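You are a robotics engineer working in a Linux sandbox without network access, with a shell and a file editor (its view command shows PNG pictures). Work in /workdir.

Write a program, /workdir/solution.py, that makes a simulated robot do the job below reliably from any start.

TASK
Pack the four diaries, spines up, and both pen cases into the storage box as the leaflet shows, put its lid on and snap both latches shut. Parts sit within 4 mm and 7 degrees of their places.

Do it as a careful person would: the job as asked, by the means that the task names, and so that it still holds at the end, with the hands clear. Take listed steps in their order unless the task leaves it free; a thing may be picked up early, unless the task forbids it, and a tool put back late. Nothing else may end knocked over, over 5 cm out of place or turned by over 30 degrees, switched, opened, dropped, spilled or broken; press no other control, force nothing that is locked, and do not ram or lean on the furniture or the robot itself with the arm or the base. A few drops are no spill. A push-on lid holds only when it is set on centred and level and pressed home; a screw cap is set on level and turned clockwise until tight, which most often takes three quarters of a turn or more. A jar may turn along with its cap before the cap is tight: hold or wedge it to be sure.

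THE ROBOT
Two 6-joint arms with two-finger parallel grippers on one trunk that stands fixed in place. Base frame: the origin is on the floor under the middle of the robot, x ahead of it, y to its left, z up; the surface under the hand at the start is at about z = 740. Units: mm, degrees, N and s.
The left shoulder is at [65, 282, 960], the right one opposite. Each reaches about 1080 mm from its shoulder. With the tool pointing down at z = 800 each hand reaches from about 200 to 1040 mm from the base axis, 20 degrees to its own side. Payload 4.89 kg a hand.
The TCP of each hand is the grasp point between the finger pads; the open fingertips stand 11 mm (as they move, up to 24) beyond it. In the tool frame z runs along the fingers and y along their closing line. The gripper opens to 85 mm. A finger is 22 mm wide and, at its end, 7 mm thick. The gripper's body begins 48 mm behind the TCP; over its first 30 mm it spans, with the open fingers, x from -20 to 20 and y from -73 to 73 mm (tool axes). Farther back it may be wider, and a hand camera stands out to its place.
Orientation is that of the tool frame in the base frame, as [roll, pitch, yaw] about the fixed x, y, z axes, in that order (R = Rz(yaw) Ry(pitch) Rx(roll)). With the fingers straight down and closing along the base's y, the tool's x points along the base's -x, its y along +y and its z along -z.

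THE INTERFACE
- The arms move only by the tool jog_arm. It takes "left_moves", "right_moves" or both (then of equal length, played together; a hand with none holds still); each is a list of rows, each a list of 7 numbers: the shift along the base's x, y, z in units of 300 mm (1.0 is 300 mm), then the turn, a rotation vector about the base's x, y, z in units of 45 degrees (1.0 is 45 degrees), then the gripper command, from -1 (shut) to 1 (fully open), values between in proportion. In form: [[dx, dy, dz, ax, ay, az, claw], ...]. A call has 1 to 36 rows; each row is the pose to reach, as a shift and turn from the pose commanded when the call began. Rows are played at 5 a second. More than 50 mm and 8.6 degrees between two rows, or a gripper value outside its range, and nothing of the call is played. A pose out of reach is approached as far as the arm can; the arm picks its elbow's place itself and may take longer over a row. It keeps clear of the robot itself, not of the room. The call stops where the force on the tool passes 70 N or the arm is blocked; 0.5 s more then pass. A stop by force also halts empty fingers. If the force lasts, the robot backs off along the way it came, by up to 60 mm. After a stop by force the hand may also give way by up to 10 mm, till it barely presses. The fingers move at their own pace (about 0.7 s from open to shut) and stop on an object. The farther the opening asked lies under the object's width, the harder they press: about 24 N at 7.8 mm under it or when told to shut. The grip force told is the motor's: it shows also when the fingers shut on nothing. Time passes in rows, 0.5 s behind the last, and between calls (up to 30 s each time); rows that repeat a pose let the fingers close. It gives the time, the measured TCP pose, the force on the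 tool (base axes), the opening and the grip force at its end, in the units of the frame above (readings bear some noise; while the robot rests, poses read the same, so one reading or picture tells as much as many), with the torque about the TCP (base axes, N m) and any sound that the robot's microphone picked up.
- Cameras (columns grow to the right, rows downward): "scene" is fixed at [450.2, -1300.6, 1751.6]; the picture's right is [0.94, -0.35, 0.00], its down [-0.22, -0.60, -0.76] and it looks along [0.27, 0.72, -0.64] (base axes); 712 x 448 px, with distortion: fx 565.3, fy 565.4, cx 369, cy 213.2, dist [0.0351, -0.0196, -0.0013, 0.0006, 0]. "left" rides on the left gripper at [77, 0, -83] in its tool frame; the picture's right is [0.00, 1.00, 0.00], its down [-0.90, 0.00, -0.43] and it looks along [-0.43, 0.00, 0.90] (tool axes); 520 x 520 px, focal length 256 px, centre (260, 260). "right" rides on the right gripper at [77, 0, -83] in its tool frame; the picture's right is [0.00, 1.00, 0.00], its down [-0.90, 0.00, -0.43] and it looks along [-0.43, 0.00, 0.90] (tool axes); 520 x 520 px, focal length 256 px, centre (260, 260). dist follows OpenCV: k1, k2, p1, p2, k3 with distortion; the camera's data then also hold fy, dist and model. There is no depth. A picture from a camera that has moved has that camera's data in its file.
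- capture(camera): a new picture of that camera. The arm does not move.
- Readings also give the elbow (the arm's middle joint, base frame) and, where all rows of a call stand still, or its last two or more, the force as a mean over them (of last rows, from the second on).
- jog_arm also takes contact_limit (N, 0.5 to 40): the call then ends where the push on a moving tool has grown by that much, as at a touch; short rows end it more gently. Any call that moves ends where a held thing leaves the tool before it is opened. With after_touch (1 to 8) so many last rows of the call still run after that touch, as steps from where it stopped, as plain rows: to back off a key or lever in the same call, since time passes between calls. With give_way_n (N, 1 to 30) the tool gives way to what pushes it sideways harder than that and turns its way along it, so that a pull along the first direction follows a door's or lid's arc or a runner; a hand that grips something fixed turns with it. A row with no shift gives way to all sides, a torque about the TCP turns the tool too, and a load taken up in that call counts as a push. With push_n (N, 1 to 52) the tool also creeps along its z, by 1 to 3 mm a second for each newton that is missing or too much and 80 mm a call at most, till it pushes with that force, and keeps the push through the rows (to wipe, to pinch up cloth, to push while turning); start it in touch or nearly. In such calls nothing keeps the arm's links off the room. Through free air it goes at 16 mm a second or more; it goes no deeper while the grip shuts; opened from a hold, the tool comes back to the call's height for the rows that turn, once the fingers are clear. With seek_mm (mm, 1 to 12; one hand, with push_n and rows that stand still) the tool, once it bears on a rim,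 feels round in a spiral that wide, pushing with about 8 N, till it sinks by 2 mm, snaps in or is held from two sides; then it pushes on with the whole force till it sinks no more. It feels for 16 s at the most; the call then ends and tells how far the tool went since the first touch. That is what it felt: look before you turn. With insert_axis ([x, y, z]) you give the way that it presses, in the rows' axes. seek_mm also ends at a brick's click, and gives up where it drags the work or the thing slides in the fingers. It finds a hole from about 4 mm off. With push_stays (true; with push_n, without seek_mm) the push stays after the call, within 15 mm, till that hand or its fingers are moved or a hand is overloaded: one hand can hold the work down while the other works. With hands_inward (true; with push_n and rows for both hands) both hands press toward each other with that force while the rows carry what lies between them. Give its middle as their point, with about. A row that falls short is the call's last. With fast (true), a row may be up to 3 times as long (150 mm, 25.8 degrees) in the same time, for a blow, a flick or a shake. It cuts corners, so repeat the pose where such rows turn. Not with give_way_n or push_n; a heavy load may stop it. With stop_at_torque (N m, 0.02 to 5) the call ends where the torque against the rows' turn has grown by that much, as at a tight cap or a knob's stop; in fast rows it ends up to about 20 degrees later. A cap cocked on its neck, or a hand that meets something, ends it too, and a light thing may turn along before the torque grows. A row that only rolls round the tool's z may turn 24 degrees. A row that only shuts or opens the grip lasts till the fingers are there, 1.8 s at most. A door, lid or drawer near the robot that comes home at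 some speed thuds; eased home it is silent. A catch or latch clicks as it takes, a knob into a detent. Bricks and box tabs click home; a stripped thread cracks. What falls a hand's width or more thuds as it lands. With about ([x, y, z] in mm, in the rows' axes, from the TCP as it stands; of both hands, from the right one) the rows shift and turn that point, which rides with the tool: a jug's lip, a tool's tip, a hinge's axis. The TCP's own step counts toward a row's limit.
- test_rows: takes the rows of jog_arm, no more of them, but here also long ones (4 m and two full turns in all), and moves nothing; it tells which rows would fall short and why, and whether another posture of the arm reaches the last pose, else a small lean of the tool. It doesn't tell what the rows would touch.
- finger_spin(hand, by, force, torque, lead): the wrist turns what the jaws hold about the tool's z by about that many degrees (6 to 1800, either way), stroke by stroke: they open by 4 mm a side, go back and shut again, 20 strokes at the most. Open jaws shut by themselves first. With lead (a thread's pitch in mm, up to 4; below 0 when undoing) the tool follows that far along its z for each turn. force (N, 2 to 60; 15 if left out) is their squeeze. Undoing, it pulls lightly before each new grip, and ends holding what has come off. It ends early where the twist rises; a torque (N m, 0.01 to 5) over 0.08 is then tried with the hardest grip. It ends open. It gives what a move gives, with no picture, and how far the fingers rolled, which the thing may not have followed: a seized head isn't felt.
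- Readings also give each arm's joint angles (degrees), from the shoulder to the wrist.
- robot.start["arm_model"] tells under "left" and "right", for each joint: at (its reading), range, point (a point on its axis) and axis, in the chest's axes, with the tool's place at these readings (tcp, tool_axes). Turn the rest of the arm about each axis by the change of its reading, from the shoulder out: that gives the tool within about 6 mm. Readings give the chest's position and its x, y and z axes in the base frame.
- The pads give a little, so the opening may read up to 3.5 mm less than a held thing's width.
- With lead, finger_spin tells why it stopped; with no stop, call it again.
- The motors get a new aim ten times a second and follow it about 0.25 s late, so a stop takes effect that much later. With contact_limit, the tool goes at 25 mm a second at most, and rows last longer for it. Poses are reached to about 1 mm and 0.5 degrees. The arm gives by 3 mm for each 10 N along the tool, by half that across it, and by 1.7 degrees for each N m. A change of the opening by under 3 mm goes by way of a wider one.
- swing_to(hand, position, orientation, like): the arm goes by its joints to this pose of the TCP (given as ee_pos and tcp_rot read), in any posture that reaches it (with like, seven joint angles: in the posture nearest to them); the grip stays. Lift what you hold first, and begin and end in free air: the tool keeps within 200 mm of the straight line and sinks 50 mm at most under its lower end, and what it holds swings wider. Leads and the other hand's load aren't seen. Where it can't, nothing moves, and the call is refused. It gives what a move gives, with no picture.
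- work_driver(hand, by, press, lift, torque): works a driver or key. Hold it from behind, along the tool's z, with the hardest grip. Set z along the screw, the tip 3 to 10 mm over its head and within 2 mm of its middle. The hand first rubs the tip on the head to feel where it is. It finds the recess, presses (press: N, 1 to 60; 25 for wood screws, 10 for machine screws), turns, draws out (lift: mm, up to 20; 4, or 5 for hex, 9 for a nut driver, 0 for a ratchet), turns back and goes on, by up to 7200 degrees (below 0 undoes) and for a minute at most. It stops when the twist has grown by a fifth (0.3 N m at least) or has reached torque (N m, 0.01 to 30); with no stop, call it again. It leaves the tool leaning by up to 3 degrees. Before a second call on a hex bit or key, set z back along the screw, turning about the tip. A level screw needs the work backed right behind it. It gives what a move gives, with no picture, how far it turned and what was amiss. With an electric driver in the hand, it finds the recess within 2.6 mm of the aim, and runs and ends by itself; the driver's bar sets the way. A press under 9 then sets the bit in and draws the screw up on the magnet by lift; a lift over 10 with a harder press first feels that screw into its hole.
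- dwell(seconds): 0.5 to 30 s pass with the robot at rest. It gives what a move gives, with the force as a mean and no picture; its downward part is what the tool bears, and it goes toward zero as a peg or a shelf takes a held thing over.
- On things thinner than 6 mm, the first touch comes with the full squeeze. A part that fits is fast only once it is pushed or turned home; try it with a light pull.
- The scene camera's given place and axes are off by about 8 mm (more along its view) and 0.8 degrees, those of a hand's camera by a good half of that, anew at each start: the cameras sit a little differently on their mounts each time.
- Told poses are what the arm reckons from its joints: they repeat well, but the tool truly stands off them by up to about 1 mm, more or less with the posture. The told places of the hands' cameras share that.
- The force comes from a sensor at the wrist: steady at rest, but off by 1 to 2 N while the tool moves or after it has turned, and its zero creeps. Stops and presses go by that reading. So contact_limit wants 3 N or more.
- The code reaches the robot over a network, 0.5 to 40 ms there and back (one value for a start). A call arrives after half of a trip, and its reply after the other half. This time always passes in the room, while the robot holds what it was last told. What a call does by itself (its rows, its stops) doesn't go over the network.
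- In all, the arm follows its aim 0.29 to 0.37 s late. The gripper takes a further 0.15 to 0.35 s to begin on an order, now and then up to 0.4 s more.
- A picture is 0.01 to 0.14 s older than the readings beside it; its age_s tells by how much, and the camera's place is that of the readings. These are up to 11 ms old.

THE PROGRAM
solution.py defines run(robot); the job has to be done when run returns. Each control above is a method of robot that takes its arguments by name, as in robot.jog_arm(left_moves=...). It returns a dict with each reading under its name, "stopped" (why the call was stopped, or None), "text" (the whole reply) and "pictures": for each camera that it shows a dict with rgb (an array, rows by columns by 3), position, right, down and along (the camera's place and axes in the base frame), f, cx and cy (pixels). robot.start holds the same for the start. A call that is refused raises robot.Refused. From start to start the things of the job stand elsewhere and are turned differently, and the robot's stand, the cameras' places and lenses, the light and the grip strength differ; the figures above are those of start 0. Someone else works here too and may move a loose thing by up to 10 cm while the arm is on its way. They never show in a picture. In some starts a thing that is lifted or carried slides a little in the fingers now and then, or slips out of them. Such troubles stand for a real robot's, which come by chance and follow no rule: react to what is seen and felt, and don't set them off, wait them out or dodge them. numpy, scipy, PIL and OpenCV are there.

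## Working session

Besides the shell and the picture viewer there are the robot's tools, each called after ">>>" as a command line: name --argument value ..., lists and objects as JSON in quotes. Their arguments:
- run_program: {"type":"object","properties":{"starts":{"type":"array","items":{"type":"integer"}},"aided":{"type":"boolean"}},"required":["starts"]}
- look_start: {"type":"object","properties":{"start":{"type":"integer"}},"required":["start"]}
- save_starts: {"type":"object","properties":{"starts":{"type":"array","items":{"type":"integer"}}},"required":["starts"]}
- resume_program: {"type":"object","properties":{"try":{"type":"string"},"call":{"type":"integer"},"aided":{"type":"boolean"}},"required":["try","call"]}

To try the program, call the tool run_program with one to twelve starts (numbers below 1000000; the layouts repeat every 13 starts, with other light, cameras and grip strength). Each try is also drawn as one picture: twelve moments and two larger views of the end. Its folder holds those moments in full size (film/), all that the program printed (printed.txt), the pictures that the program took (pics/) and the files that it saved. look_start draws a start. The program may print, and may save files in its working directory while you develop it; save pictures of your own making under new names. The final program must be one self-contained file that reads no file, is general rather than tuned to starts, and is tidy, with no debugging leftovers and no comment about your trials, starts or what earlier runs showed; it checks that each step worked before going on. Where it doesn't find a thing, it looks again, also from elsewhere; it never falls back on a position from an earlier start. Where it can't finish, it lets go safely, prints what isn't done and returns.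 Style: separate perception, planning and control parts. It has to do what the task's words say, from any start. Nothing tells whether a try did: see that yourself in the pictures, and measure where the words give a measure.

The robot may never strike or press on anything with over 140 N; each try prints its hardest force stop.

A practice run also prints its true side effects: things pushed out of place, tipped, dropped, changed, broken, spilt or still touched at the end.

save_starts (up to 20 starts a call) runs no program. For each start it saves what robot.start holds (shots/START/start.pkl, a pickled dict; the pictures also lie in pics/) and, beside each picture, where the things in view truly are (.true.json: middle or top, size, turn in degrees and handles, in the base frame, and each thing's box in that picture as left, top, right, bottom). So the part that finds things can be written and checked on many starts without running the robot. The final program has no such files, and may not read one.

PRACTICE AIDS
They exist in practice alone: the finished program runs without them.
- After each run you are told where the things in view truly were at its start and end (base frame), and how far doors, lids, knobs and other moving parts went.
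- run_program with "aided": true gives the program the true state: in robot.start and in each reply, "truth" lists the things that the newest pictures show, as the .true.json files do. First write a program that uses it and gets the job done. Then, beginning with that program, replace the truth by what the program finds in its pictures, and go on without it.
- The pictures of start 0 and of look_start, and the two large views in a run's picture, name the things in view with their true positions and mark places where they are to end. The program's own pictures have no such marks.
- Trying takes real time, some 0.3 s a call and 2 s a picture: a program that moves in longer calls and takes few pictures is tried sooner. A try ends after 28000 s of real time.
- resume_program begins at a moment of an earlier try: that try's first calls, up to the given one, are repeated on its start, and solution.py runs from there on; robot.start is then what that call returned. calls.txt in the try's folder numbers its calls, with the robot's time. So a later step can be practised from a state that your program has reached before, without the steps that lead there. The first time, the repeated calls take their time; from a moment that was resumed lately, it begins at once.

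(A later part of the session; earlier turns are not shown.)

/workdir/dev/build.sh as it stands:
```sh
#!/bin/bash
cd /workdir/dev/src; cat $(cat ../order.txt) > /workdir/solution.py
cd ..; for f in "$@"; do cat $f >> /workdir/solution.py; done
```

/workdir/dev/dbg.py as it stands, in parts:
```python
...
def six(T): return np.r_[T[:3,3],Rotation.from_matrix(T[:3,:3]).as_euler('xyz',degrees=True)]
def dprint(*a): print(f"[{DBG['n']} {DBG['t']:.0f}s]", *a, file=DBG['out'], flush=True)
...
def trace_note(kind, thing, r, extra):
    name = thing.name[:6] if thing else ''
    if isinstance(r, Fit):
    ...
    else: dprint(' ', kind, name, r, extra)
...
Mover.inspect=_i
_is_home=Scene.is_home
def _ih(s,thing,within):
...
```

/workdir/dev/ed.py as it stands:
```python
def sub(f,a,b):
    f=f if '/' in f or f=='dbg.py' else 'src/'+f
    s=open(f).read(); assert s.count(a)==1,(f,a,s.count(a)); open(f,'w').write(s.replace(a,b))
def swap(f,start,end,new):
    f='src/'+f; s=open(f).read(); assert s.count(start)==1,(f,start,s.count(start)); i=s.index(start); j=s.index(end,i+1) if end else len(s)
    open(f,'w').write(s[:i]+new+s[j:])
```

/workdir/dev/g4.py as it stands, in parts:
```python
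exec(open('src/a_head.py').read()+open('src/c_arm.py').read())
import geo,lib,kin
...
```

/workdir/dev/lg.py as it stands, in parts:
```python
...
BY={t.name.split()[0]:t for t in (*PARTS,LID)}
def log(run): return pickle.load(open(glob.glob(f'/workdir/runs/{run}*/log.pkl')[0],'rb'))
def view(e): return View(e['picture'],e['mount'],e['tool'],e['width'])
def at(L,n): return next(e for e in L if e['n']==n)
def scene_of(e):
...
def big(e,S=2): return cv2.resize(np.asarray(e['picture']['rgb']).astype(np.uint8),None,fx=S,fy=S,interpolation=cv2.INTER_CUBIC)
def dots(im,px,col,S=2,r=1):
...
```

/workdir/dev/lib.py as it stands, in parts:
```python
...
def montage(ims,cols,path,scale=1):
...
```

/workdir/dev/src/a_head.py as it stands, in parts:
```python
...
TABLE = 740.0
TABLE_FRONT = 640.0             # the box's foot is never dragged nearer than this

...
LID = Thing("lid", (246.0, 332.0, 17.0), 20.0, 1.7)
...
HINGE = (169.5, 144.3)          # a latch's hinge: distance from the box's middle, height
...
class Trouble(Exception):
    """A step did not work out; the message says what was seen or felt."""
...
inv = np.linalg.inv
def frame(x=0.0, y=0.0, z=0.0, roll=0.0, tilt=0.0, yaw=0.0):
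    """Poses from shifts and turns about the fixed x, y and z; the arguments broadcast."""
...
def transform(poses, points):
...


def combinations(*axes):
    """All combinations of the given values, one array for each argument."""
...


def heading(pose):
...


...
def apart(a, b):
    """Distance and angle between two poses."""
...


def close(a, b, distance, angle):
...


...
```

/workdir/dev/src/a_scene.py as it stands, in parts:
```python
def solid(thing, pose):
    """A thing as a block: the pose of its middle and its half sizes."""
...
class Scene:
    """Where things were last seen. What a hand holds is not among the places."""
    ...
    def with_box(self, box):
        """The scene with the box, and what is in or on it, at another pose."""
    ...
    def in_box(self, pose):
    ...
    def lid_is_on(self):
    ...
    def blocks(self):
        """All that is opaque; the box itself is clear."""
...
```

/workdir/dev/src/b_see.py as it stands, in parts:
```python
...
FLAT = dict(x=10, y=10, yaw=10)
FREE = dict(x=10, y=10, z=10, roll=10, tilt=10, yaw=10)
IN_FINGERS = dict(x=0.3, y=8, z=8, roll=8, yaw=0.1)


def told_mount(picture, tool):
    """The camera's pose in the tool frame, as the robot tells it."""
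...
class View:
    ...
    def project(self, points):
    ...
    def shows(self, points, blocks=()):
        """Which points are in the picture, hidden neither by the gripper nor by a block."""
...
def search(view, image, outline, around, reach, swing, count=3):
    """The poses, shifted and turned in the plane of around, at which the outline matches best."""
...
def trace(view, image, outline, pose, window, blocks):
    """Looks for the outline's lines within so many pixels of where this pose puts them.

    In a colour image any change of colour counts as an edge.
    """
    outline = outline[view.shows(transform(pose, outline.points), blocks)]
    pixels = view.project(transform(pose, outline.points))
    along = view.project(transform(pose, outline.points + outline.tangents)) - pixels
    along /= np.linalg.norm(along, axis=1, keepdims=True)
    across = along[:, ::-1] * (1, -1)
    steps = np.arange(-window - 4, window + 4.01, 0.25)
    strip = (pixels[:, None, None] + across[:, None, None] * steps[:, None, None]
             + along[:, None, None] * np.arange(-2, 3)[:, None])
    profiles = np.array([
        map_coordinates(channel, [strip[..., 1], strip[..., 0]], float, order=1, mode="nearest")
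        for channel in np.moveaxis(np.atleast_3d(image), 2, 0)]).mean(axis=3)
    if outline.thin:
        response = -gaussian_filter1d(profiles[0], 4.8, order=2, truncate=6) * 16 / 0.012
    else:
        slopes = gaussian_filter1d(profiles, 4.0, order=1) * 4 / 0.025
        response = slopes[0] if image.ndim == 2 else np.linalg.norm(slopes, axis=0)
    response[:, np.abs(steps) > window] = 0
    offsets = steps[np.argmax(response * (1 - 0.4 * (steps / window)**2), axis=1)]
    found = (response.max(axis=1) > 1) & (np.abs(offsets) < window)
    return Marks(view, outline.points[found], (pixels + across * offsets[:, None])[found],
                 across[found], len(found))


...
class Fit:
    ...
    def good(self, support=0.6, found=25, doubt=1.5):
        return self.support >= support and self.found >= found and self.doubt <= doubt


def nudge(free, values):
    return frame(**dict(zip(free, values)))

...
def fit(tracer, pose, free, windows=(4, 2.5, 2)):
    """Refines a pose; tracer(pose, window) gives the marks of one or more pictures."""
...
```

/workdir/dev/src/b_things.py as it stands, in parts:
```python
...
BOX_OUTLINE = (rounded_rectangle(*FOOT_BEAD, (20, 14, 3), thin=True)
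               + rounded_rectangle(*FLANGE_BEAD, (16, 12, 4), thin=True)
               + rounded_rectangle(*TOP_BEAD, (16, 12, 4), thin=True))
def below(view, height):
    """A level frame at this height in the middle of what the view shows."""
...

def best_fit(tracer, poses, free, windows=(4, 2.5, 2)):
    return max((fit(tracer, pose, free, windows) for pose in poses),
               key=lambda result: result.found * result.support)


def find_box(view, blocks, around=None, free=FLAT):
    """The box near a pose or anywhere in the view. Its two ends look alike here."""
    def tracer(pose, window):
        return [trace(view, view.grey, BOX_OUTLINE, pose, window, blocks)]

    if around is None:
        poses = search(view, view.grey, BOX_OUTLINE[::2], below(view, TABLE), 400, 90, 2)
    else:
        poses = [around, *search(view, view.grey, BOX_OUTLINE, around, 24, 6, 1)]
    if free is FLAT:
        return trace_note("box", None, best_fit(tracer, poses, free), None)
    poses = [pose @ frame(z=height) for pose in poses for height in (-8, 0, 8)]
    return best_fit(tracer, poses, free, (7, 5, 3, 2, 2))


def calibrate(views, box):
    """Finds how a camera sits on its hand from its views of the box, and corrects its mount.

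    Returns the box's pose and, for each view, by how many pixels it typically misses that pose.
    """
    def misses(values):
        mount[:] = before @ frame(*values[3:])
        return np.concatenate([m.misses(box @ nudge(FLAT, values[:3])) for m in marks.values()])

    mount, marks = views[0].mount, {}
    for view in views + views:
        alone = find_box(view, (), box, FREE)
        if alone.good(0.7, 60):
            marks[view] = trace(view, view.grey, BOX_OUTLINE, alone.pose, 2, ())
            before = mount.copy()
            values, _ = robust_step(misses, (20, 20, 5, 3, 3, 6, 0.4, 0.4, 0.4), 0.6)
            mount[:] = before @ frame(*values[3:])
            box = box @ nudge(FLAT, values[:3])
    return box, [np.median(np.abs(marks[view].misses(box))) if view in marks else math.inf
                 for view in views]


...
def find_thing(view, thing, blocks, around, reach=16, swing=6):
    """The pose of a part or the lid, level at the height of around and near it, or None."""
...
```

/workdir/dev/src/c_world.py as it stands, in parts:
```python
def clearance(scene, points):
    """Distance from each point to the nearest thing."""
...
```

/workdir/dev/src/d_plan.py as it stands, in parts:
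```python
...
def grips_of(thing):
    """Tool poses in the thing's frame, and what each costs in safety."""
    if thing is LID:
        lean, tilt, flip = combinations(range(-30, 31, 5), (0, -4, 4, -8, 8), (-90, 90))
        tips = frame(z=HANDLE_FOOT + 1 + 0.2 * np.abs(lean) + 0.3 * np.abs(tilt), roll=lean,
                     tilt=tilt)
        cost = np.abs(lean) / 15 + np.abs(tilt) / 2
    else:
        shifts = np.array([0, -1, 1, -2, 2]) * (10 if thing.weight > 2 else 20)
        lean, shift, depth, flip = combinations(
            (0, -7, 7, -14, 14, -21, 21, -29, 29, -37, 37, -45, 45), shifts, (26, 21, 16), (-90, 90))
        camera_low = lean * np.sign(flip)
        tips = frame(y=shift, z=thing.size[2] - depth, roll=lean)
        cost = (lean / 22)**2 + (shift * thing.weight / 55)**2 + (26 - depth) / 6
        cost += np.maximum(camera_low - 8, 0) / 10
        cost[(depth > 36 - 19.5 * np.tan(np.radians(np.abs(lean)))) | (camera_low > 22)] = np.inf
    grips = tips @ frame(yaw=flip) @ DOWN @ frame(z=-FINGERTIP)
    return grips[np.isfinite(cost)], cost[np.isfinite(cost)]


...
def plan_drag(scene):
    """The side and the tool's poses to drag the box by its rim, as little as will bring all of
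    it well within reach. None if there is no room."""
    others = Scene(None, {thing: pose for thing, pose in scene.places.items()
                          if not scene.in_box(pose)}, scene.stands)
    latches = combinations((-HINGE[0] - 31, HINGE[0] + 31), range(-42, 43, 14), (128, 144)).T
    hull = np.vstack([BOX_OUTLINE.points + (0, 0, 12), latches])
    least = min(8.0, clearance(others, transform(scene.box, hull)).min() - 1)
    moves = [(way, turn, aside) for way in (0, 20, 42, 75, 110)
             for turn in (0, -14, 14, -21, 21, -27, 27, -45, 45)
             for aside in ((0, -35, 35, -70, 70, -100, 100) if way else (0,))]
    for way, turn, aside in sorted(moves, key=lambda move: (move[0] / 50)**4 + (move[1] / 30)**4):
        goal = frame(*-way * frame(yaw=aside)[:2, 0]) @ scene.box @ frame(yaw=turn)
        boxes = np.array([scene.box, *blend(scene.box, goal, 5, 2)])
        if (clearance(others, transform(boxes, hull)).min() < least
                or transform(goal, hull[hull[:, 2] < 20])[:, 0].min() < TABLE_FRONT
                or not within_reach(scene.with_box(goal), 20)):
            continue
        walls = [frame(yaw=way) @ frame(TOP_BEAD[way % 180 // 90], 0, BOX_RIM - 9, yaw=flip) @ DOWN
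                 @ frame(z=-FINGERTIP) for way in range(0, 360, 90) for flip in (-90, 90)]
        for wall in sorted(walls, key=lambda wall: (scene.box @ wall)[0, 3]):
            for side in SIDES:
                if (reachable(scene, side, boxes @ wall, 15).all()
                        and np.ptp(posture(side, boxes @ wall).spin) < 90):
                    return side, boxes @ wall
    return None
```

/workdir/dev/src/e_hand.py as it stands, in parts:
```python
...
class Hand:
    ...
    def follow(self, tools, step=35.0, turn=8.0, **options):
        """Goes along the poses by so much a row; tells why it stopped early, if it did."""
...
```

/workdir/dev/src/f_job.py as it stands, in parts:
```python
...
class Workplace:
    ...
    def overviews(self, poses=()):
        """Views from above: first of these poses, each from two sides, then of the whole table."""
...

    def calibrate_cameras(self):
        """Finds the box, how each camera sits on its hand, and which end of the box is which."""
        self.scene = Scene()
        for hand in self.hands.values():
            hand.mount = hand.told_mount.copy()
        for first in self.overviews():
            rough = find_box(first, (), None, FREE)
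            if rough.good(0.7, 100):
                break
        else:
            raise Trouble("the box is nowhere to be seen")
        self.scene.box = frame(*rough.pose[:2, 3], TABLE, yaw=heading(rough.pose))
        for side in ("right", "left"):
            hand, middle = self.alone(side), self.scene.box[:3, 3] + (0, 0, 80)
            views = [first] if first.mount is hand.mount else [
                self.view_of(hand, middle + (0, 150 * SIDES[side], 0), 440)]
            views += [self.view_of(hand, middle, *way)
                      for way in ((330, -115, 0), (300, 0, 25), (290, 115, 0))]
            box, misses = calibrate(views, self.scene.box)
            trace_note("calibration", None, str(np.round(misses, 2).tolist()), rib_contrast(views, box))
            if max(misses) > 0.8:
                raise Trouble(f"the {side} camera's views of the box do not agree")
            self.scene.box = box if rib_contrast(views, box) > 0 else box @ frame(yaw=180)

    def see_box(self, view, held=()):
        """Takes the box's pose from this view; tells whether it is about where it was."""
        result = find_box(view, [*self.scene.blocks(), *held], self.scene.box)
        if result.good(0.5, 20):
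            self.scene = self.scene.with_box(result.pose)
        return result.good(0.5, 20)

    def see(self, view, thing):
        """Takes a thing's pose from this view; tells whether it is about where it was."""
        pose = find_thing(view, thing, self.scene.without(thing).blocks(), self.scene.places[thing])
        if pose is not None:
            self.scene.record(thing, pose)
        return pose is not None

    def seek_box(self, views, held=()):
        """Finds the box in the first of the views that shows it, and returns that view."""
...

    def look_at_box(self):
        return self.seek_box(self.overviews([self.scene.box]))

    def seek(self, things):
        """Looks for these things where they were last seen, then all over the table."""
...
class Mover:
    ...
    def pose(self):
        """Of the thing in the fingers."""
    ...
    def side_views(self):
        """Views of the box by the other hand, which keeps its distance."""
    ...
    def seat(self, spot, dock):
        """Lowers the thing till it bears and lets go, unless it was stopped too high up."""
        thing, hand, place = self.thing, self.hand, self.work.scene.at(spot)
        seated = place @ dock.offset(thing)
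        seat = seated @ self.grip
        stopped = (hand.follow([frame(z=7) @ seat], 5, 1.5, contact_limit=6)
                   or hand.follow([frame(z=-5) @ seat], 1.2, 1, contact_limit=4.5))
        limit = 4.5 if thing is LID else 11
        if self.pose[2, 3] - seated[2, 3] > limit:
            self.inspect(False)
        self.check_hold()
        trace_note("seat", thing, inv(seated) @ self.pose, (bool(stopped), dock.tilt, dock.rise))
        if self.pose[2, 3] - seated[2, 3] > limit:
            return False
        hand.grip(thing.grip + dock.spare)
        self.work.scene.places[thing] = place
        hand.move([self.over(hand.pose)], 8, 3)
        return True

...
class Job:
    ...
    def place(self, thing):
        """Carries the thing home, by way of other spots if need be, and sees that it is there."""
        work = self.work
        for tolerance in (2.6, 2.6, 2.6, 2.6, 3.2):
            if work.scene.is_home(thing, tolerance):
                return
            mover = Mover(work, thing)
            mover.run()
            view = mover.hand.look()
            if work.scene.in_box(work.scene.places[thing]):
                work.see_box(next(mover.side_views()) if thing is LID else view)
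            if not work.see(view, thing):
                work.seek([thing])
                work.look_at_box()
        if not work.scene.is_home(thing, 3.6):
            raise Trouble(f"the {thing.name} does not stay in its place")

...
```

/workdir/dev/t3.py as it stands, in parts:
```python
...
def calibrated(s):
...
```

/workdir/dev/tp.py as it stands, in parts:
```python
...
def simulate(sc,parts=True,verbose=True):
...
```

```bash
cd /workdir/dev; cat > mc.py <<'EOF'
from tp import *
def rand_scene(rng):
    while True:
        base=rng.choice([0,90,180,270]); 
        box=frame(rng.uniform(760,900),rng.uniform(-340,-60),TABLE,yaw=base+rng.uniform(-25,25))
        rack=frame(rng.uniform(770,870),box[1,3]+rng.uniform(280,440),750,yaw=rng.uniform(-25,25))
        lid=frame(rng.uniform(780,960),box[1,3]-rng.uniform(350,500),740,yaw=rng.uniform(0,180))
        if lid[1,3]<-740 or rack[1,3]>270: continue
        sc=Scene(box)
        for n,x in zip('yellow purple blue green white pink'.split(),(-128,-80,-27,21,69,122)): sc.places[BY[n]]=rack@frame(x=x)
        sc.places[LID]=lid; sc.stands=dict(sc.places)
        others=Scene(None,sc.places,sc.stands)
        latches = combinations((-HINGE[0] - 25, HINGE[0] + 25), range(-42, 43, 14), (132, 144)).T
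        hull = np.vstack([BOX_OUTLINE.points + (0, 0, 12), BOX_OUTLINE.points*(1,1,0)+(0,0,12), BOX_OUTLINE.points*(1,1,0)+(0,0,100),latches])
        if clearance(others,transform(box,hull)).min()>3: return sc,rack
if __name__=='__main__':
  for k in range(int(sys.argv[1]),int(sys.argv[2])):
    sc,rack=rand_scene(np.random.default_rng(k)); t0=time.time()
    print('==',k,six(sc.box)[[0,1,5]].round(),six(rack)[[0,1,5]].round(),six(sc.places[LID])[[0,1,5]].round(),flush=True)
    print('   ',simulate(sc,verbose=False),round(time.time()-t0),flush=True)
EOF
(timeout 560 python mc.py 0 40 > /tmp/mc0.txt &) ; timeout 560 python mc.py 100 140 > /tmp/mc1.txt; sleep 2; cat /tmp/mc0.txt /tmp/mc1.txt | tr '\n' ' ' | sed 's/==/\n/g' | sed 's/  */ /g; s/\. / /g; s/\.\]/]/g' > /tmp/mc.txt; wc -l /tmp/mc.txt; grep -E "drag|DRAG|False" /tmp/mc.txt | cut -c1-200
```

```text
80 /tmp/mc.txt
 2 [ 808 -197 20] [848 134 21] [ 865 -651 19] drag right [-6.8 18.8] 14 0.6 s True 5 
 5 [ 873 -196 169] [775 146 -5] [ 788 -553 180] drag right [-20 -0] -21 1.4 s True 10 
 7 [ 802 -262 168] [815 99 3] [ 959 -731 112] drag left [0 0] -14 0.8 s True 8 
 8 [ 898 -251 -166] [857 92 -3] [ 847 -617 86] drag right [0 0] 45 3.7 s True 12 
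 14 [ 811 -143 18] [834 225 13] [ 909 -563 103] drag right [0 0] 14 0.4 s True 4 
 16 [ 820 -314 172] [832 -30 19] [ 934 -670 144] drag right [-20 -0] -14 0.9 s True 8 
 17 [ 783 -184 173] [791 158 -4] [ 890 -644 3] drag left [ 3.5 19.7] -45 1.8 s True 12 
 19 [ 890 -263 158] [801 132 14] [ 877 -660 165] drag right [-20 0] -14 0.8 s True 10 
 20 [ 826 -167 -177] [783 225 6] [ 864 -562 165] drag left [-20 -0] -21 1.4 s True 10 
 25 [ 760 -279 173] [770 32 25] [ 922 -648 41] NO DRAG 2.4 True 13 
 27 [ 804 -306 -9] [863 100 -24] [ 816 -700 170] drag right [0 0] -14 0.6 s True 7 
 28 [ 884 -126 157] [775 207 19] [ 951 -555 141] drag left [0 0] -14 0.8 s True 15 
 29 [ 870 -167 24] [856 214 -16] [ 932 -580 5] drag right [0 0] 21 0.5 s pink diary NONE False 22 
 30 [ 820 -314 5] [848 105 -9] [ 800 -724 106] drag right [-20 0] -27 1.4 s True 8 
 31 [ 769 -152 179] [838 135 -22] [ 812 -648 54] NO DRAG 3.2 latch -1 lift_stroke NONE latch -1 press_stroke NONE False 13 
 34 [ 882 -272 8] [818 134 19] [ 942 -700 174] drag right [0 0] -45 1.8 s True 12 
 35 [824 -78 22] [780 202 -2] [ 943 -550 163] drag left [0 0] 14 0.3 s True 16 
 36 [ 806 -226 8] [863 89 -11] [ 816 -648 48] drag right [0 0] -27 0.9 s True 8 
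 37 [ 853 -321 10] [802 31 24] [ 792 -698 19] drag right [0 0] -45 2.0 s True 10 
 38 [ 795 -138 7] [863 148 17] [ 869 -554 87] drag left [-0 -0] 21 0.5 s True 5 
 39 [ 867 -155 166] [793 160 -1] [ 882 -652 143] drag left [-20 0] -14 0.8 s True 10 
 103 [ 827 -133 87] [866 197 -19] [ 826 -491 166] pink diary NONE False 10 
 104 [ 857 -279 161] [808 121 12] [ 854 -726 148] drag right [0 0] -14 0.8 s True 10 
 105 [ 838 -135 165] [796 198 1] [ 862 -559 108] drag left [-0 0] -14 0.7 s True 14 
 106 [ 766 -306 178] [866 -3 -9] [ 815 -704 10] NO DRAG 2.6 latch -1 lift_stroke NONE latch -1 press_stroke NONE False 11 
 107 [ 827 -199 12] [819 93 -4] [ 958 -574 147] drag right [-0 0] 27 1.2 s True 6 
 108 [ 849 -307 -7] [794 -15 -1] [ 941 -723 111] drag right [-20 -0] -21 0.7 s True 6 
 109 [ 878 -130 172] [830 181 -17] [ 871 -561 180] drag left [-20 -0] -21 1.3 s True 15 
 112 [ 878 -116 -24] [778 243 16] [ 827 -513 130] drag left [0 0] -14 0.4 s True 15 
 114 [ 780 -219 10] [831 165 -3] [ 872 -703 20] drag right [ 3.5 19.7] 45 1.4 s True 6 
 115 [ 845 -188 -164] [770 111 6] [ 854 -570 78] drag right [-20 0] 21 1.4 s True 8 
 116 [ 804 -290 23] [864 -6 -11] [ 951 -736 110] drag right [ 0 -0] 21 0.8 s True 9 
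 117 [ 782 -171 -7] [821 158 10] [ 850 -548 100] drag left [ 3.5 19.7] -45 1.5 s True 11 
 121 [ 869 -152 -158] [812 260 5] [ 909 -540 110] drag right [0 0] 21 1.7 s True 12 
 123 [ 832 -271 -164] [791 127 6] [ 947 -656 144] drag right [-20 -0] 27 3.1 s True 14 
 124 [ 892 -270 175] [798 58 -7] [ 807 -672 107] drag right [-42 -0] -27 3.3 s True 8 
 126 [807 -71 20] [863 256 -1] [ 859 -556 142] drag left [-0 -0] 14 0.3 s True 3 
 127 [ 789 -256 -159] [802 117 23] [ 927 -646 9] drag right [ 3.5 19.7] 21 1.0 s True 9 
 128 [ 826 -219 175] [778 155 21] [ 932 -645 74] drag left [-20 0] -14 0.6 s True 9 
 129 [ 812 -179 21] [802 232 14] [ 789 -675 86] drag right [-0 0] 14 0.4 s True 6 
 130 [ 771 -254 175] [845 99 -25] [ 871 -712 0] drag left [ 19.1 108.3] -14 2.0 s True 9 
 133 [ 832 -239 -176] [830 79 16] [ 937 -675 109] drag right [-20 0] -27 3.0 s True 17 
 138 [ 870 -183 -158] [856 192 7] [ 810 -545 118] drag right [-20 -0] 21 1.7 s True 15 
 139 [ 879 -110 -14] [798 207 7] [ 950 -542 96] drag left [0 0] -21 0.7 s True 9 
```

```bash
cd /workdir/dev; cat > tb.py <<'EOF'
from lg import *
import re,collections
rng=np.random.default_rng(int(sys.argv[1])); out=[]
for r in sys.argv[2:]:
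    L=log(r); txt=open(glob.glob(f'/workdir/runs/{r}*/dbg.txt')[0]).read()
    for n in sorted({int(m) for m in re.findall(r'\[(\d+) \d+s\]\s+box ',txt)}):
        e=next((e for e in L if e['n']==n),None)
        if e is None: continue
        sc=scene_of(e); v=view(e); t=e['truth']['ribbed storage box']
        held=[solid(BY[e['held'].split()[0]],e['tool']@inv(e['nominal']))] if 'held' in e else []
        for k in range(3):
            d=rng.uniform(8,100); a=rng.choice([0,90,180,270])+rng.normal()*4 if k==0 else rng.uniform(0,360)
            s2=sc.with_box(sc.box@frame(yaw=a)@frame(d)@frame(yaw=-a+(rng.normal()*6 if k==2 else 0)))
            f=find_box(v,[*s2.blocks(),*held],s2.box)
            err=np.linalg.norm(f.pose[:2,3]-t['centre'][:2])
            out.append((err>3.5,f.support,f.found,f.doubt,apart(f.pose,s2.box)[0],d,k))
            if err>3.5 and f.good(0.55,20): print(r,n,k,f'd {d:.0f} err {err:.0f} sup {f.support:.2f} n {f.found} doubt {f.doubt:.2f} jump {apart(f.pose,s2.box)[0]:.1f}')
print(len(out))
EOF
(python tb.py 0 021_start9 021_start10 > /tmp/a.txt &); python tb.py 1 021_start0 021_start4; sleep 15; cat /tmp/a.txt
```

```text
021_start0 70 0 d 98 err 68 sup 0.61 n 34 doubt 1.33 jump 33.3
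021_start0 152 1 d 32 err 5 sup 0.61 n 40 doubt 0.26 jump 26.7
021_start0 211 0 d 37 err 43 sup 0.62 n 40 doubt 0.37 jump 6.8
021_start0 224 0 d 45 err 42 sup 0.58 n 99 doubt 0.33 jump 3.8
021_start4 58 0 d 64 err 57 sup 0.77 n 34 doubt 1.46 jump 7.6
021_start4 58 2 d 78 err 61 sup 0.74 n 31 doubt 1.24 jump 20.7
021_start4 64 0 d 42 err 49 sup 0.69 n 58 doubt 0.25 jump 6.4
021_start4 119 0 d 33 err 8 sup 0.63 n 84 doubt 0.19 jump 24.8
021_start4 169 0 d 84 err 61 sup 0.61 n 51 doubt 0.32 jump 23.3
021_start4 182 2 d 11 err 4 sup 0.61 n 22 doubt 0.26 jump 9.4
021_start4 199 0 d 95 err 98 sup 0.57 n 45 doubt 0.32 jump 4.5
021_start4 207 2 d 45 err 33 sup 0.59 n 40 doubt 0.27 jump 17.4
138
021_start9 59 0 d 58 err 35 sup 0.58 n 38 doubt 0.22 jump 21.7
021_start9 59 1 d 83 err 64 sup 0.76 n 31 doubt 0.60 jump 19.0
021_start9 59 2 d 87 err 54 sup 0.78 n 32 doubt 0.59 jump 35.7
021_start9 65 1 d 36 err 41 sup 0.63 n 74 doubt 0.24 jump 18.8
021_start9 171 2 d 57 err 35 sup 0.65 n 28 doubt 0.41 jump 24.0
021_start9 206 0 d 55 err 67 sup 0.56 n 94 doubt 0.29 jump 3.0
021_start9 271 1 d 40 err 25 sup 0.62 n 30 doubt 0.98 jump 14.8
021_start10 65 1 d 56 err 32 sup 0.67 n 70 doubt 0.21 jump 33.6
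021_start10 122 0 d 43 err 41 sup 0.71 n 27 doubt 0.75 jump 2.2
021_start10 139 0 d 46 err 32 sup 0.74 n 59 doubt 0.78 jump 14.4
021_start10 158 0 d 79 err 100 sup 0.75 n 50 doubt 0.26 jump 27.9
021_start10 158 2 d 52 err 37 sup 0.61 n 48 doubt 1.30 jump 24.9
021_start10 166 0 d 12 err 9 sup 0.71 n 50 doubt 0.21 jump 1.6
021_start10 166 1 d 84 err 65 sup 0.57 n 47 doubt 0.26 jump 24.8
138
```

```bash
cd /workdir/dev; python - <<'EOF'
from ed import *
swap('b_things.py','def best_fit','def calibrate','''def best_fit(tracer, poses, free, windows=(4, 2.5, 2)):
    return max((fit(tracer, pose, free, windows) for pose in poses), key=Fit.score)


def box_tracer(view, blocks=()):
    return lambda pose, window: [trace(view, view.grey, BOX_OUTLINE, pose, window, blocks)]


def sight_box(view, around=None):
    """The box, near a pose or anywhere, as it seems to a camera that is not yet calibrated."""
    if around is None:
        poses = search(view, view.grey, BOX_OUTLINE[::2], below(view, TABLE), 400, 90, 2)
    else:
        poses = [around, *search(view, view.grey, BOX_OUTLINE, around, 24, 6, 1)]
    poses = [pose @ frame(z=height) for pose in poses for height in (-8, 0, 8)]
    return best_fit(box_tracer(view), poses, FREE, (7, 5, 3, 2, 2))


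def find_box(view, blocks, around):
    """The box's pose, or None. It takes clearer lines to believe that it has moved."""
    tracer = box_tracer(view, blocks)
    stayed = fit(tracer, around, FLAT)
    if stayed.good(0.88, 25):
        return stayed.pose
    moved = best_fit(tracer, search(view, view.grey, BOX_OUTLINE, around, 24, 6, 1)
                     + search(view, view.grey, BOX_OUTLINE, around, 160, 48), FLAT)
    if moved.good(0.8, 40) and moved.score() > stayed.score():
        return moved.pose
    if (stayed.good(0.6, 20) and close(stayed.pose, around, 4, 1.5)
            and stayed.support > moved.support - 0.1):
        return stayed.pose
    return None


''')
sub('b_things.py','alone = find_box(view, (), box, FREE)','alone = sight_box(view, box)')
sub('b_see.py','''self.doubt <= doubt
''','''self.doubt <= doubt

    def score(self):
        return self.found * self.support
''')
sub('f_job.py','rough = find_box(first, (), None, FREE)','rough = sight_box(first)')
swap('f_job.py','    def see_box','    def see(self','''    def see_box(self, view, held=()):
        """Takes the box's pose from this view, by way of its lid if that is on; tells if it could."""
        scene = self.scene
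        if scene.lid_is_on():
            lid = find_thing(view, LID, (), scene.places[LID], 200, 45)
            box = None if lid is None else lid @ inv(scene.places[LID]) @ scene.box
        else:
            box = find_box(view, [*scene.blocks(), *held], scene.box)
        if box is not None:
            self.scene = scene.with_box(box)
        return box is not None

''')
EOF
grep -n "see_box\|seek_box" src/*.py
```

```text
src/f_job.py:68:    def see_box(self, view, held=()):
src/f_job.py:87:    def seek_box(self, views, held=()):
src/f_job.py:97:            elif self.see_box(view, held):
src/f_job.py:102:                if rough.found >= 60 and self.see_box(view, held):
src/f_job.py:108:        return self.seek_box(self.overviews([self.scene.box]))
src/f_job.py:235:            self.work.seek_box(itertools.chain(views[-1:], self.side_views()),
src/f_job.py:375:            work.seek_box(itertools.chain([hand.look()], work.overviews([box])))
src/f_job.py:396:                work.see_box(next(mover.side_views()) if thing is LID else view)
```

```bash
cd /workdir/dev; python - <<'EOF'
from ed import *
swap('f_job.py','    def see_box','    def see(self','''    def see_box(self, view, held=()):
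        """Takes the box's pose from this view; tells whether it could."""
        box = find_box(view, [*self.scene.blocks(), *held], self.scene.box)
        if box is not None:
            self.scene = self.scene.with_box(box)
        return box is not None

''')
swap('f_job.py','    def seek_box','    def look_at_box','''    def seek_box(self, views, held=()):
        """Finds the box, by its lid if that is on, and returns the first view that shows it."""
        for view in views:
            if self.scene.lid_is_on():
                before = self.scene.places[LID]
                lid = find_thing(view, LID, (), before, 200, 45)
                if lid is not None:
                    self.scene = self.scene.with_box(lid @ inv(before) @ self.scene.box)
                    return view
            elif self.see_box(view, held):
                return view
        raise Trouble("the box is nowhere to be seen")

''')
sub('f_job.py','''            if work.scene.in_box(work.scene.places[thing]):
                work.see_box(next(mover.side_views()) if thing is LID else view)
            if not work.see(view, thing):
                work.seek([thing])
                work.look_at_box()
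''','''            if thing is LID:
                work.see_box(next(mover.side_views()))
            elif work.scene.in_box(work.scene.places[thing]):
                work.seek_box(itertools.chain([view], work.overviews([work.scene.box])))
            if not work.see(view, thing):
                work.seek([thing])
''')
sub('f_job.py','''hand.follow([frame(z=-5) @ seat], 1.2, 1''','''hand.follow([frame(z=dock.rise / 2 - 10) @ seat], 1.2, 1''')
s=open('dbg.py').read()
s=s.replace('''_is_home=Scene.is_home''','''_find_box=find_box
def find_box(view,blocks,around):
    p=_find_box(view,blocks,around)
    if p is None: dprint('    box NOT SEEN')
    else: trace_note('box',None,replace(fit(box_tracer(view,blocks),p,FLAT,(2,)),pose=p),None)
    return p
_is_home=Scene.is_home''')
open('dbg.py','w').write(s)
s=open('tb.py').read()
i=s.index('        for k in range(3)')
s=s[:i]+'''        for k in range(4):
            d=rng.uniform(8,100)*(k<3); a=rng.choice([0,90,180,270])+rng.normal()*4 if k==0 else rng.uniform(0,360)
            s2=sc.with_box(sc.box@frame(yaw=a)@frame(d)@frame(yaw=-a+(rng.normal()*10 if k==2 else 0)))
            f=find_box(v,[*s2.blocks(),*held],s2.box)
            err=None if f is None else np.linalg.norm(f[:2,3]-t['centre'][:2])
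            out.append((k,'none' if f is None else 'ok' if err<3.5 else 'BAD'))
            if out[-1][1]=='BAD' or out[-1]==(3,'none'): print(r,n,k,f'd {d:.0f} err {err}')
print(sorted(collections.Counter(out).items()))
'''
open('tb.py','w').write(s)
EOF
(python tb.py 0 021_start9 021_start10 020_start8 > /tmp/a.txt &); time python tb.py 1 021_start0 021_start4 020_start12 020_start2; sleep 5; cat /tmp/a.txt
```

```text
021_start0 240 3 d 0 err None
021_start0 245 3 d 0 err None
021_start4 232 3 d 0 err None
020_start12 188 0 d 28 err 7.8464880270320805
020_start12 188 1 d 23 err 7.870198239904355
020_start12 216 0 d 35 err 33.494596284898584
020_start12 236 3 d 0 err None
020_start12 241 3 d 0 err None
020_start2 141 1 d 78 err 24.073339742623435
020_start2 141 2 d 46 err 41.537579418802984
020_start2 149 0 d 26 err 23.963791395164257
020_start2 193 3 d 0 err None
[((0, 'BAD'), 3), ((0, 'none'), 48), ((0, 'ok'), 46), ((1, 'BAD'), 2), ((1, 'none'), 54), ((1, 'ok'), 41), ((2, 'BAD'), 1), ((2, 'none'), 54), ((2, 'ok'), 42), ((3, 'none'), 6), ((3, 'ok'), 91)]
021_start9 188 0 d 78 err 22.102050659036703
021_start9 196 3 d 0 err 4.0608521065808745
021_start9 262 3 d 0 err None
021_start10 139 0 d 10 err 6.4657300057904665
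021_start10 139 1 d 89 err 18.962430976007354
021_start10 190 3 d 0 err None
020_start8 279 3 d 0 err None
020_start8 284 3 d 0 err None
[((0, 'BAD'), 2), ((0, 'none'), 33), ((0, 'ok'), 40), ((1, 'BAD'), 1), ((1, 'none'), 39), ((1, 'ok'), 35), ((2, 'none'), 34), ((2, 'ok'), 41), ((3, 'BAD'), 1), ((3, 'none'), 4), ((3, 'ok'), 70)]
real	2m9.534s
user	1m59.657s
sys	0m2.759s
```

```bash
cd /workdir/dev; python - <<'EOF'
from lg import *
ims=[]
for r,ns in (('021_start0',(245,)),('020_start12',(241,)),('020_start2',(193,)),('021_start10',(190,)),('021_start9',(196,)),('020_start8',(284,))):
    L=log(r); txt=open(glob.glob(f'/workdir/runs/{r}*/dbg.txt')[0]).read().split('\n')
    for n in ns:
        e=at(L,n); sc=scene_of(e); v=view(e)
        held=[solid(BY[e['held'].split()[0]],e['tool']@inv(e['nominal']))] if 'held' in e else []
        tr=box_tracer(v,[*sc.blocks(),*held]); s=fit(tr,sc.box,FLAT)
        m=best_fit(tr, search(v, v.grey, BOX_OUTLINE, sc.box, 24, 6, 1)+search(v, v.grey, BOX_OUTLINE, sc.box, 160, 48), FLAT)
        print(r,n,[l[:90] for l in txt if l.startswith(f'[{n} ') and 'box' in l],*[f'| {f.support:.2f} {f.found} {f.doubt:.1f} {six(inv(sc.box)@f.pose)[[0,1,5]]}' for f in (s,m)])
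        im=big(e,1); M=tr(sc.box,2)[0]; P=transform(sc.box,BOX_OUTLINE.points); dots(im,v.project(P[v.shows(P,[*sc.blocks(),*held])]),(255,0,0),1); ims.append(im)
montage(ims,3,'/tmp/m.png')
EOF
```

```text
021_start0 245 ['[245 594s]     box  sup 1.00 n 38 d 0.8  true-est [ 0.2 -0.7 -0.5] yaw -0.3 tilt 0/0.0'] | 0.55 91 0.4 [-0.   1.3  0.6] | 0.55 91 0.4 [-0.   1.3  0.6]
020_start12 241 ['[241 586s]     box  sup 0.97 n 62 d 0.4  true-est [ 0.6  0.7 -0.5] yaw -0.2 tilt 0/0.0'] | 0.38 70 0.4 [-1.2 -0.   0.1] | 0.38 71 0.4 [-1.1  0.   0.1]
020_start2 193 ['[193 445s]     box  sup 0.95 n 69 d 0.4  true-est [ 0.  -0.2 -0.5] yaw -0.4 tilt 0/0.0'] | 0.49 89 0.3 [ 0.2  0.2 -0. ] | 0.49 89 0.3 [ 0.2  0.2 -0. ]
021_start10 190 ['[190 442s]     box  sup 0.99 n 71 d 0.4  true-est [ 0.4 -1.2 -0.5] yaw 0.5 tilt 0/0.0'] | 0.46 84 0.3 [-0.4 -0.4 -0. ] | 0.46 84 0.3 [-0.4 -0.4 -0. ]
021_start9 196 ['[196 461s]     box  sup 0.61 n 47 d 0.3  true-est [-12.1  -0.1  -0.5] yaw 0.2 tilt 0/0.0'] | 0.64 36 0.2 [-1.3  0.1 -0.1] | 0.61 47 0.3 [14.8 -0.   0.1]
020_start8 284 ['[284 718s]     box  sup 1.00 n 40 d 0.8  true-est [ 0.6  0.5 -0.5] yaw 0.1 tilt 0/0.0'] | 0.43 71 0.5 [ 0.1 -1.5  0.5] | 0.53 79 0.5 [-17.6 -17.3  -1.2]
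```

View /tmp/m.png

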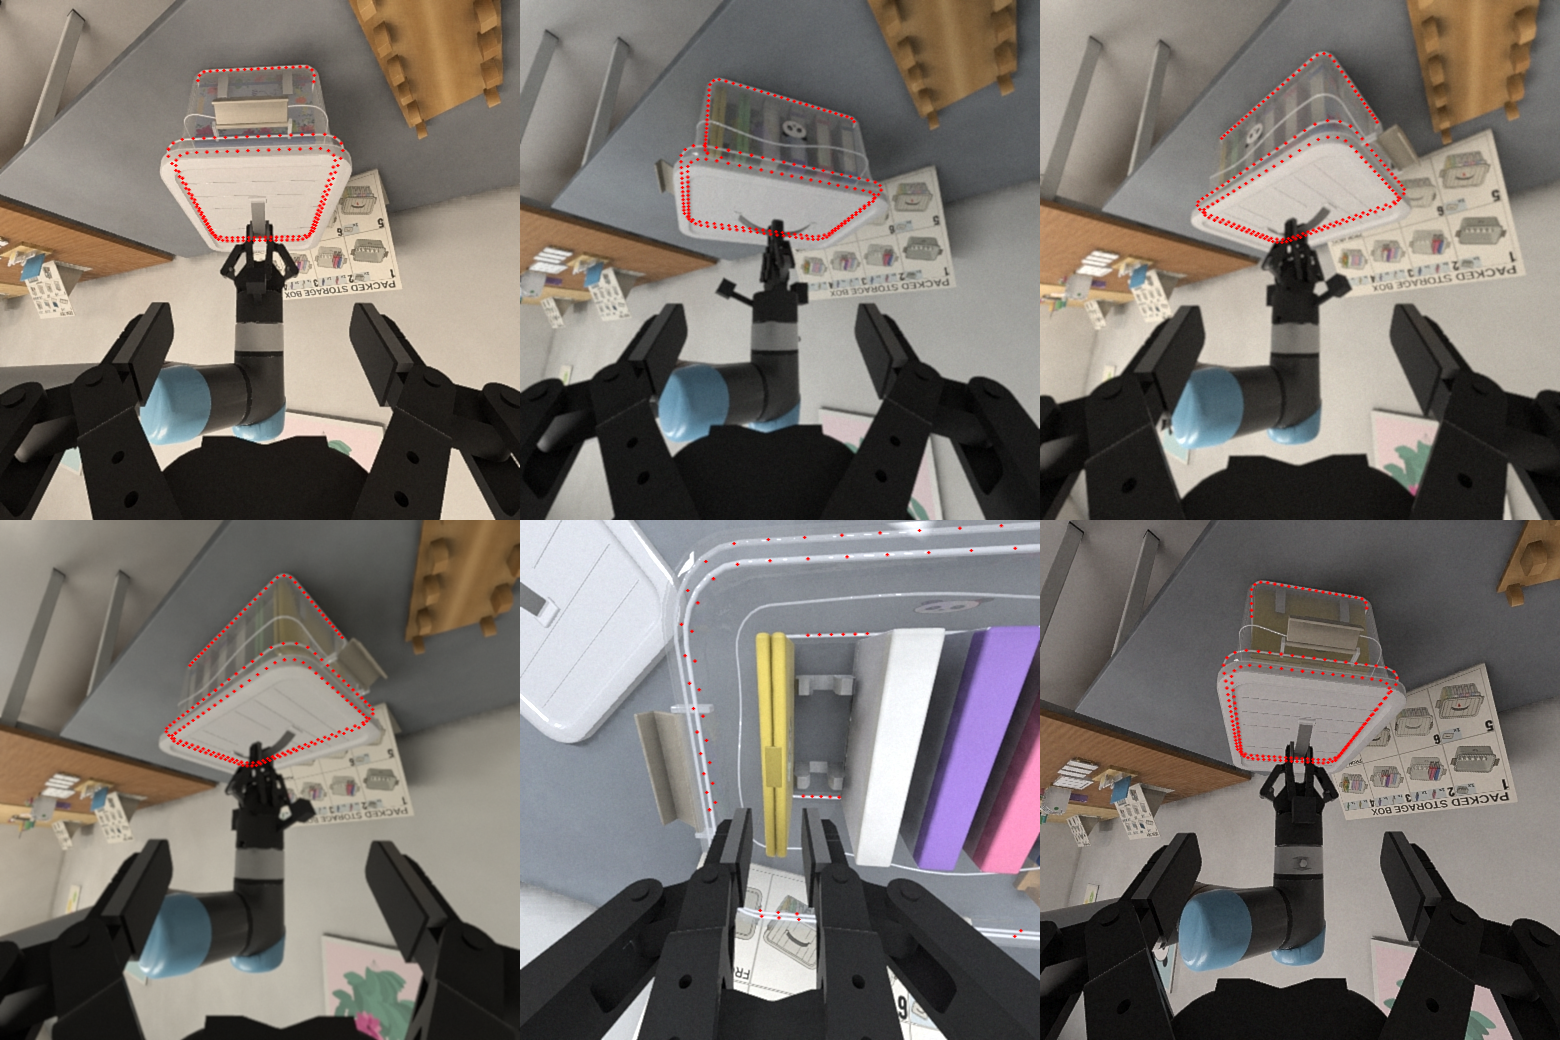

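```bash
cd /workdir/dev; python - <<'EOF'
from ed import *
sub('b_see.py','''    along /= np.linalg.norm(along, axis=1, keepdims=True)
    across = along[:, ::-1] * (1, -1)
''','''    along /= np.linalg.norm(along, axis=1, keepdims=True)
    depths = transform(inv(view.camera) @ pose, outline.points)[:, 2:]
    zoom = np.maximum(THIN_FROM / depths, 1) if outline.thin else np.ones_like(depths)
    across = along[:, ::-1] * (1, -1) * zoom
''')
sub('b_see.py','across[found], len(found))','(across / zoom**2)[found], len(found))')
sub('b_see.py','''IN_FINGERS = dict(x=0.3, y=8, z=8, roll=8, yaw=0.1)
''','''IN_FINGERS = dict(x=0.3, y=8, z=8, roll=8, yaw=0.1)

THIN_FROM = 260.0               # seen from nearer, the box's beads look too wide for thin lines
''')
sub('b_things.py','''    if stayed.good(0.88, 25):
        return stayed.pose
''','''    still = close(stayed.pose, around, 4, 1.5)
    if still and stayed.good(0.88, 25):
        return stayed.pose
''')
sub('b_things.py','''    if (stayed.good(0.6, 20) and close(stayed.pose, around, 4, 1.5)
            and stayed.support > moved.support - 0.1):
''','''    if still and stayed.good(0.6, 20) and stayed.support > moved.support - 0.1:
''')
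EOF
cat > tb2.py <<'EOF'
import lg
from lg import *
import re,collections
C=[]
for r in sys.argv[1:]:
    L=log(r); txt=open(glob.glob(f'/workdir/runs/{r}*/dbg.txt')[0]).read()
    for n in sorted({int(m) for m in re.findall(r'\[(\d+) \d+s\]\s+box ',txt)}):
        k=next((k for k,e in enumerate(L) if e['n']==n),None); e=L[k]
        sc=scene_of(e); t=e['truth']['ribbed storage box']; h=e if 'held' in e else L[k-1] if L[k-1].get('held')=='lid' and LID not in sc.places else None
        C.append((r,n,e,sc,t,[solid(BY[h['held'].split()[0]],h['tool']@inv(h['nominal']))] if h else []))
np.set_printoptions(precision=2)
for T in (1,200,260,340):
    lg.THIN_FROM=T; R=[]
    for r,n,e,sc,t,held in C:
        f=fit(box_tracer(view(e),[*sc.blocks(),*held]),sc.box,FLAT)
        R.append((f.support,f.found,f.doubt,np.linalg.norm(f.pose[:2,3]-t['centre'][:2]),abs((heading(f.pose)-t['yaw']+90)%180-90)))
    R=np.array(R); print(T,'sup',np.percentile(R[:,0],[0,2,5,25]),'n',R[:,1].min(),'doubt',R[:,2].max(),'err',np.percentile(R[:,3],[50,90,98,100]),'yaw',np.percentile(R[:,4],[50,90,100]),[C[k][:2] for k in np.argsort(R[:,0])[:3]])
EOF
python tb2.py 021_start9 021_start10 020_start8 021_start0 021_start1/ 020_start12 020_start2
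```

```text
Traceback (most recent call last):
  File "/workdir/dev/tb2.py", line 6, in <module>
    L=log(r); txt=open(glob.glob(f'/workdir/runs/{r}*/dbg.txt')[0]).read()
  File "/workdir/dev/lg.py", line 8, in log
    def log(run): return pickle.load(open(glob.glob(f'/workdir/runs/{run}*/log.pkl')[0],'rb'))
                                          ~~~~~~~~~~~~~~~~~~~~~~~~~~~~~~~~~~~~~~~~~~^^^
IndexError: list index out of range
```

```bash
cd /workdir/dev; sed -i "s#glob.glob(f'/workdir/runs/{run}\*/log.pkl')\[0\]#f'/workdir/runs/{run}/log.pkl'#" lg.py; sed -i "s#glob.glob(f'/workdir/runs/{r}\*/dbg.txt')\[0\]#f'/workdir/runs/{r}/dbg.txt'#" tb.py tb2.py; python tb2.py 021_start9 021_start10 020_start8 021_start0 021_start1 020_start12 020_start2
```

```text
1 sup [0.15 0.41 0.67 0.87] n 21.0 doubt 0.9328112486624163 err [ 0.85  1.53  5.27 68.58] yaw [ 0.31  0.52 24.79] [('020_start12', 69), ('021_start0', 55), ('020_start8', 55)]
200 sup [0.15 0.41 0.75 0.89] n 21.0 doubt 0.9328112486624163 err [ 0.78  1.41  5.1  68.58] yaw [ 0.31  0.51 24.79] [('020_start12', 69), ('021_start0', 55), ('020_start8', 55)]
260 sup [0.15 0.41 0.77 0.89] n 21.0 doubt 0.9328112486624163 err [ 0.79  1.49  5.1  68.58] yaw [ 0.31  0.53 24.79] [('020_start12', 69), ('021_start0', 55), ('020_start8', 55)]
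340 sup [0.17 0.4  0.65 0.88] n 19.0 doubt 0.9843578847160928 err [ 0.79  1.61  4.91 68.37] yaw [ 0.32  0.55 24.58] [('021_start0', 55), ('020_start8', 55), ('020_start12', 69)]
```

```bash
cd /workdir/dev; sed -i 's/THIN_FROM = 260.0/THIN_FROM = 230.0/' src/b_see.py; python - <<'EOF'
from ed import *
sub('a_head.py','TABLE_FRONT = 640.0 ','TABLE_FRONT = 630.0 ')
sub('d_plan.py','(0, -35, 35, -70, 70, -100, 100) if way','(0, -35, 35, -70, 70, -110, 110, 180) if way')
EOF
./build.sh dbg.py
```

```text
(no output)
```

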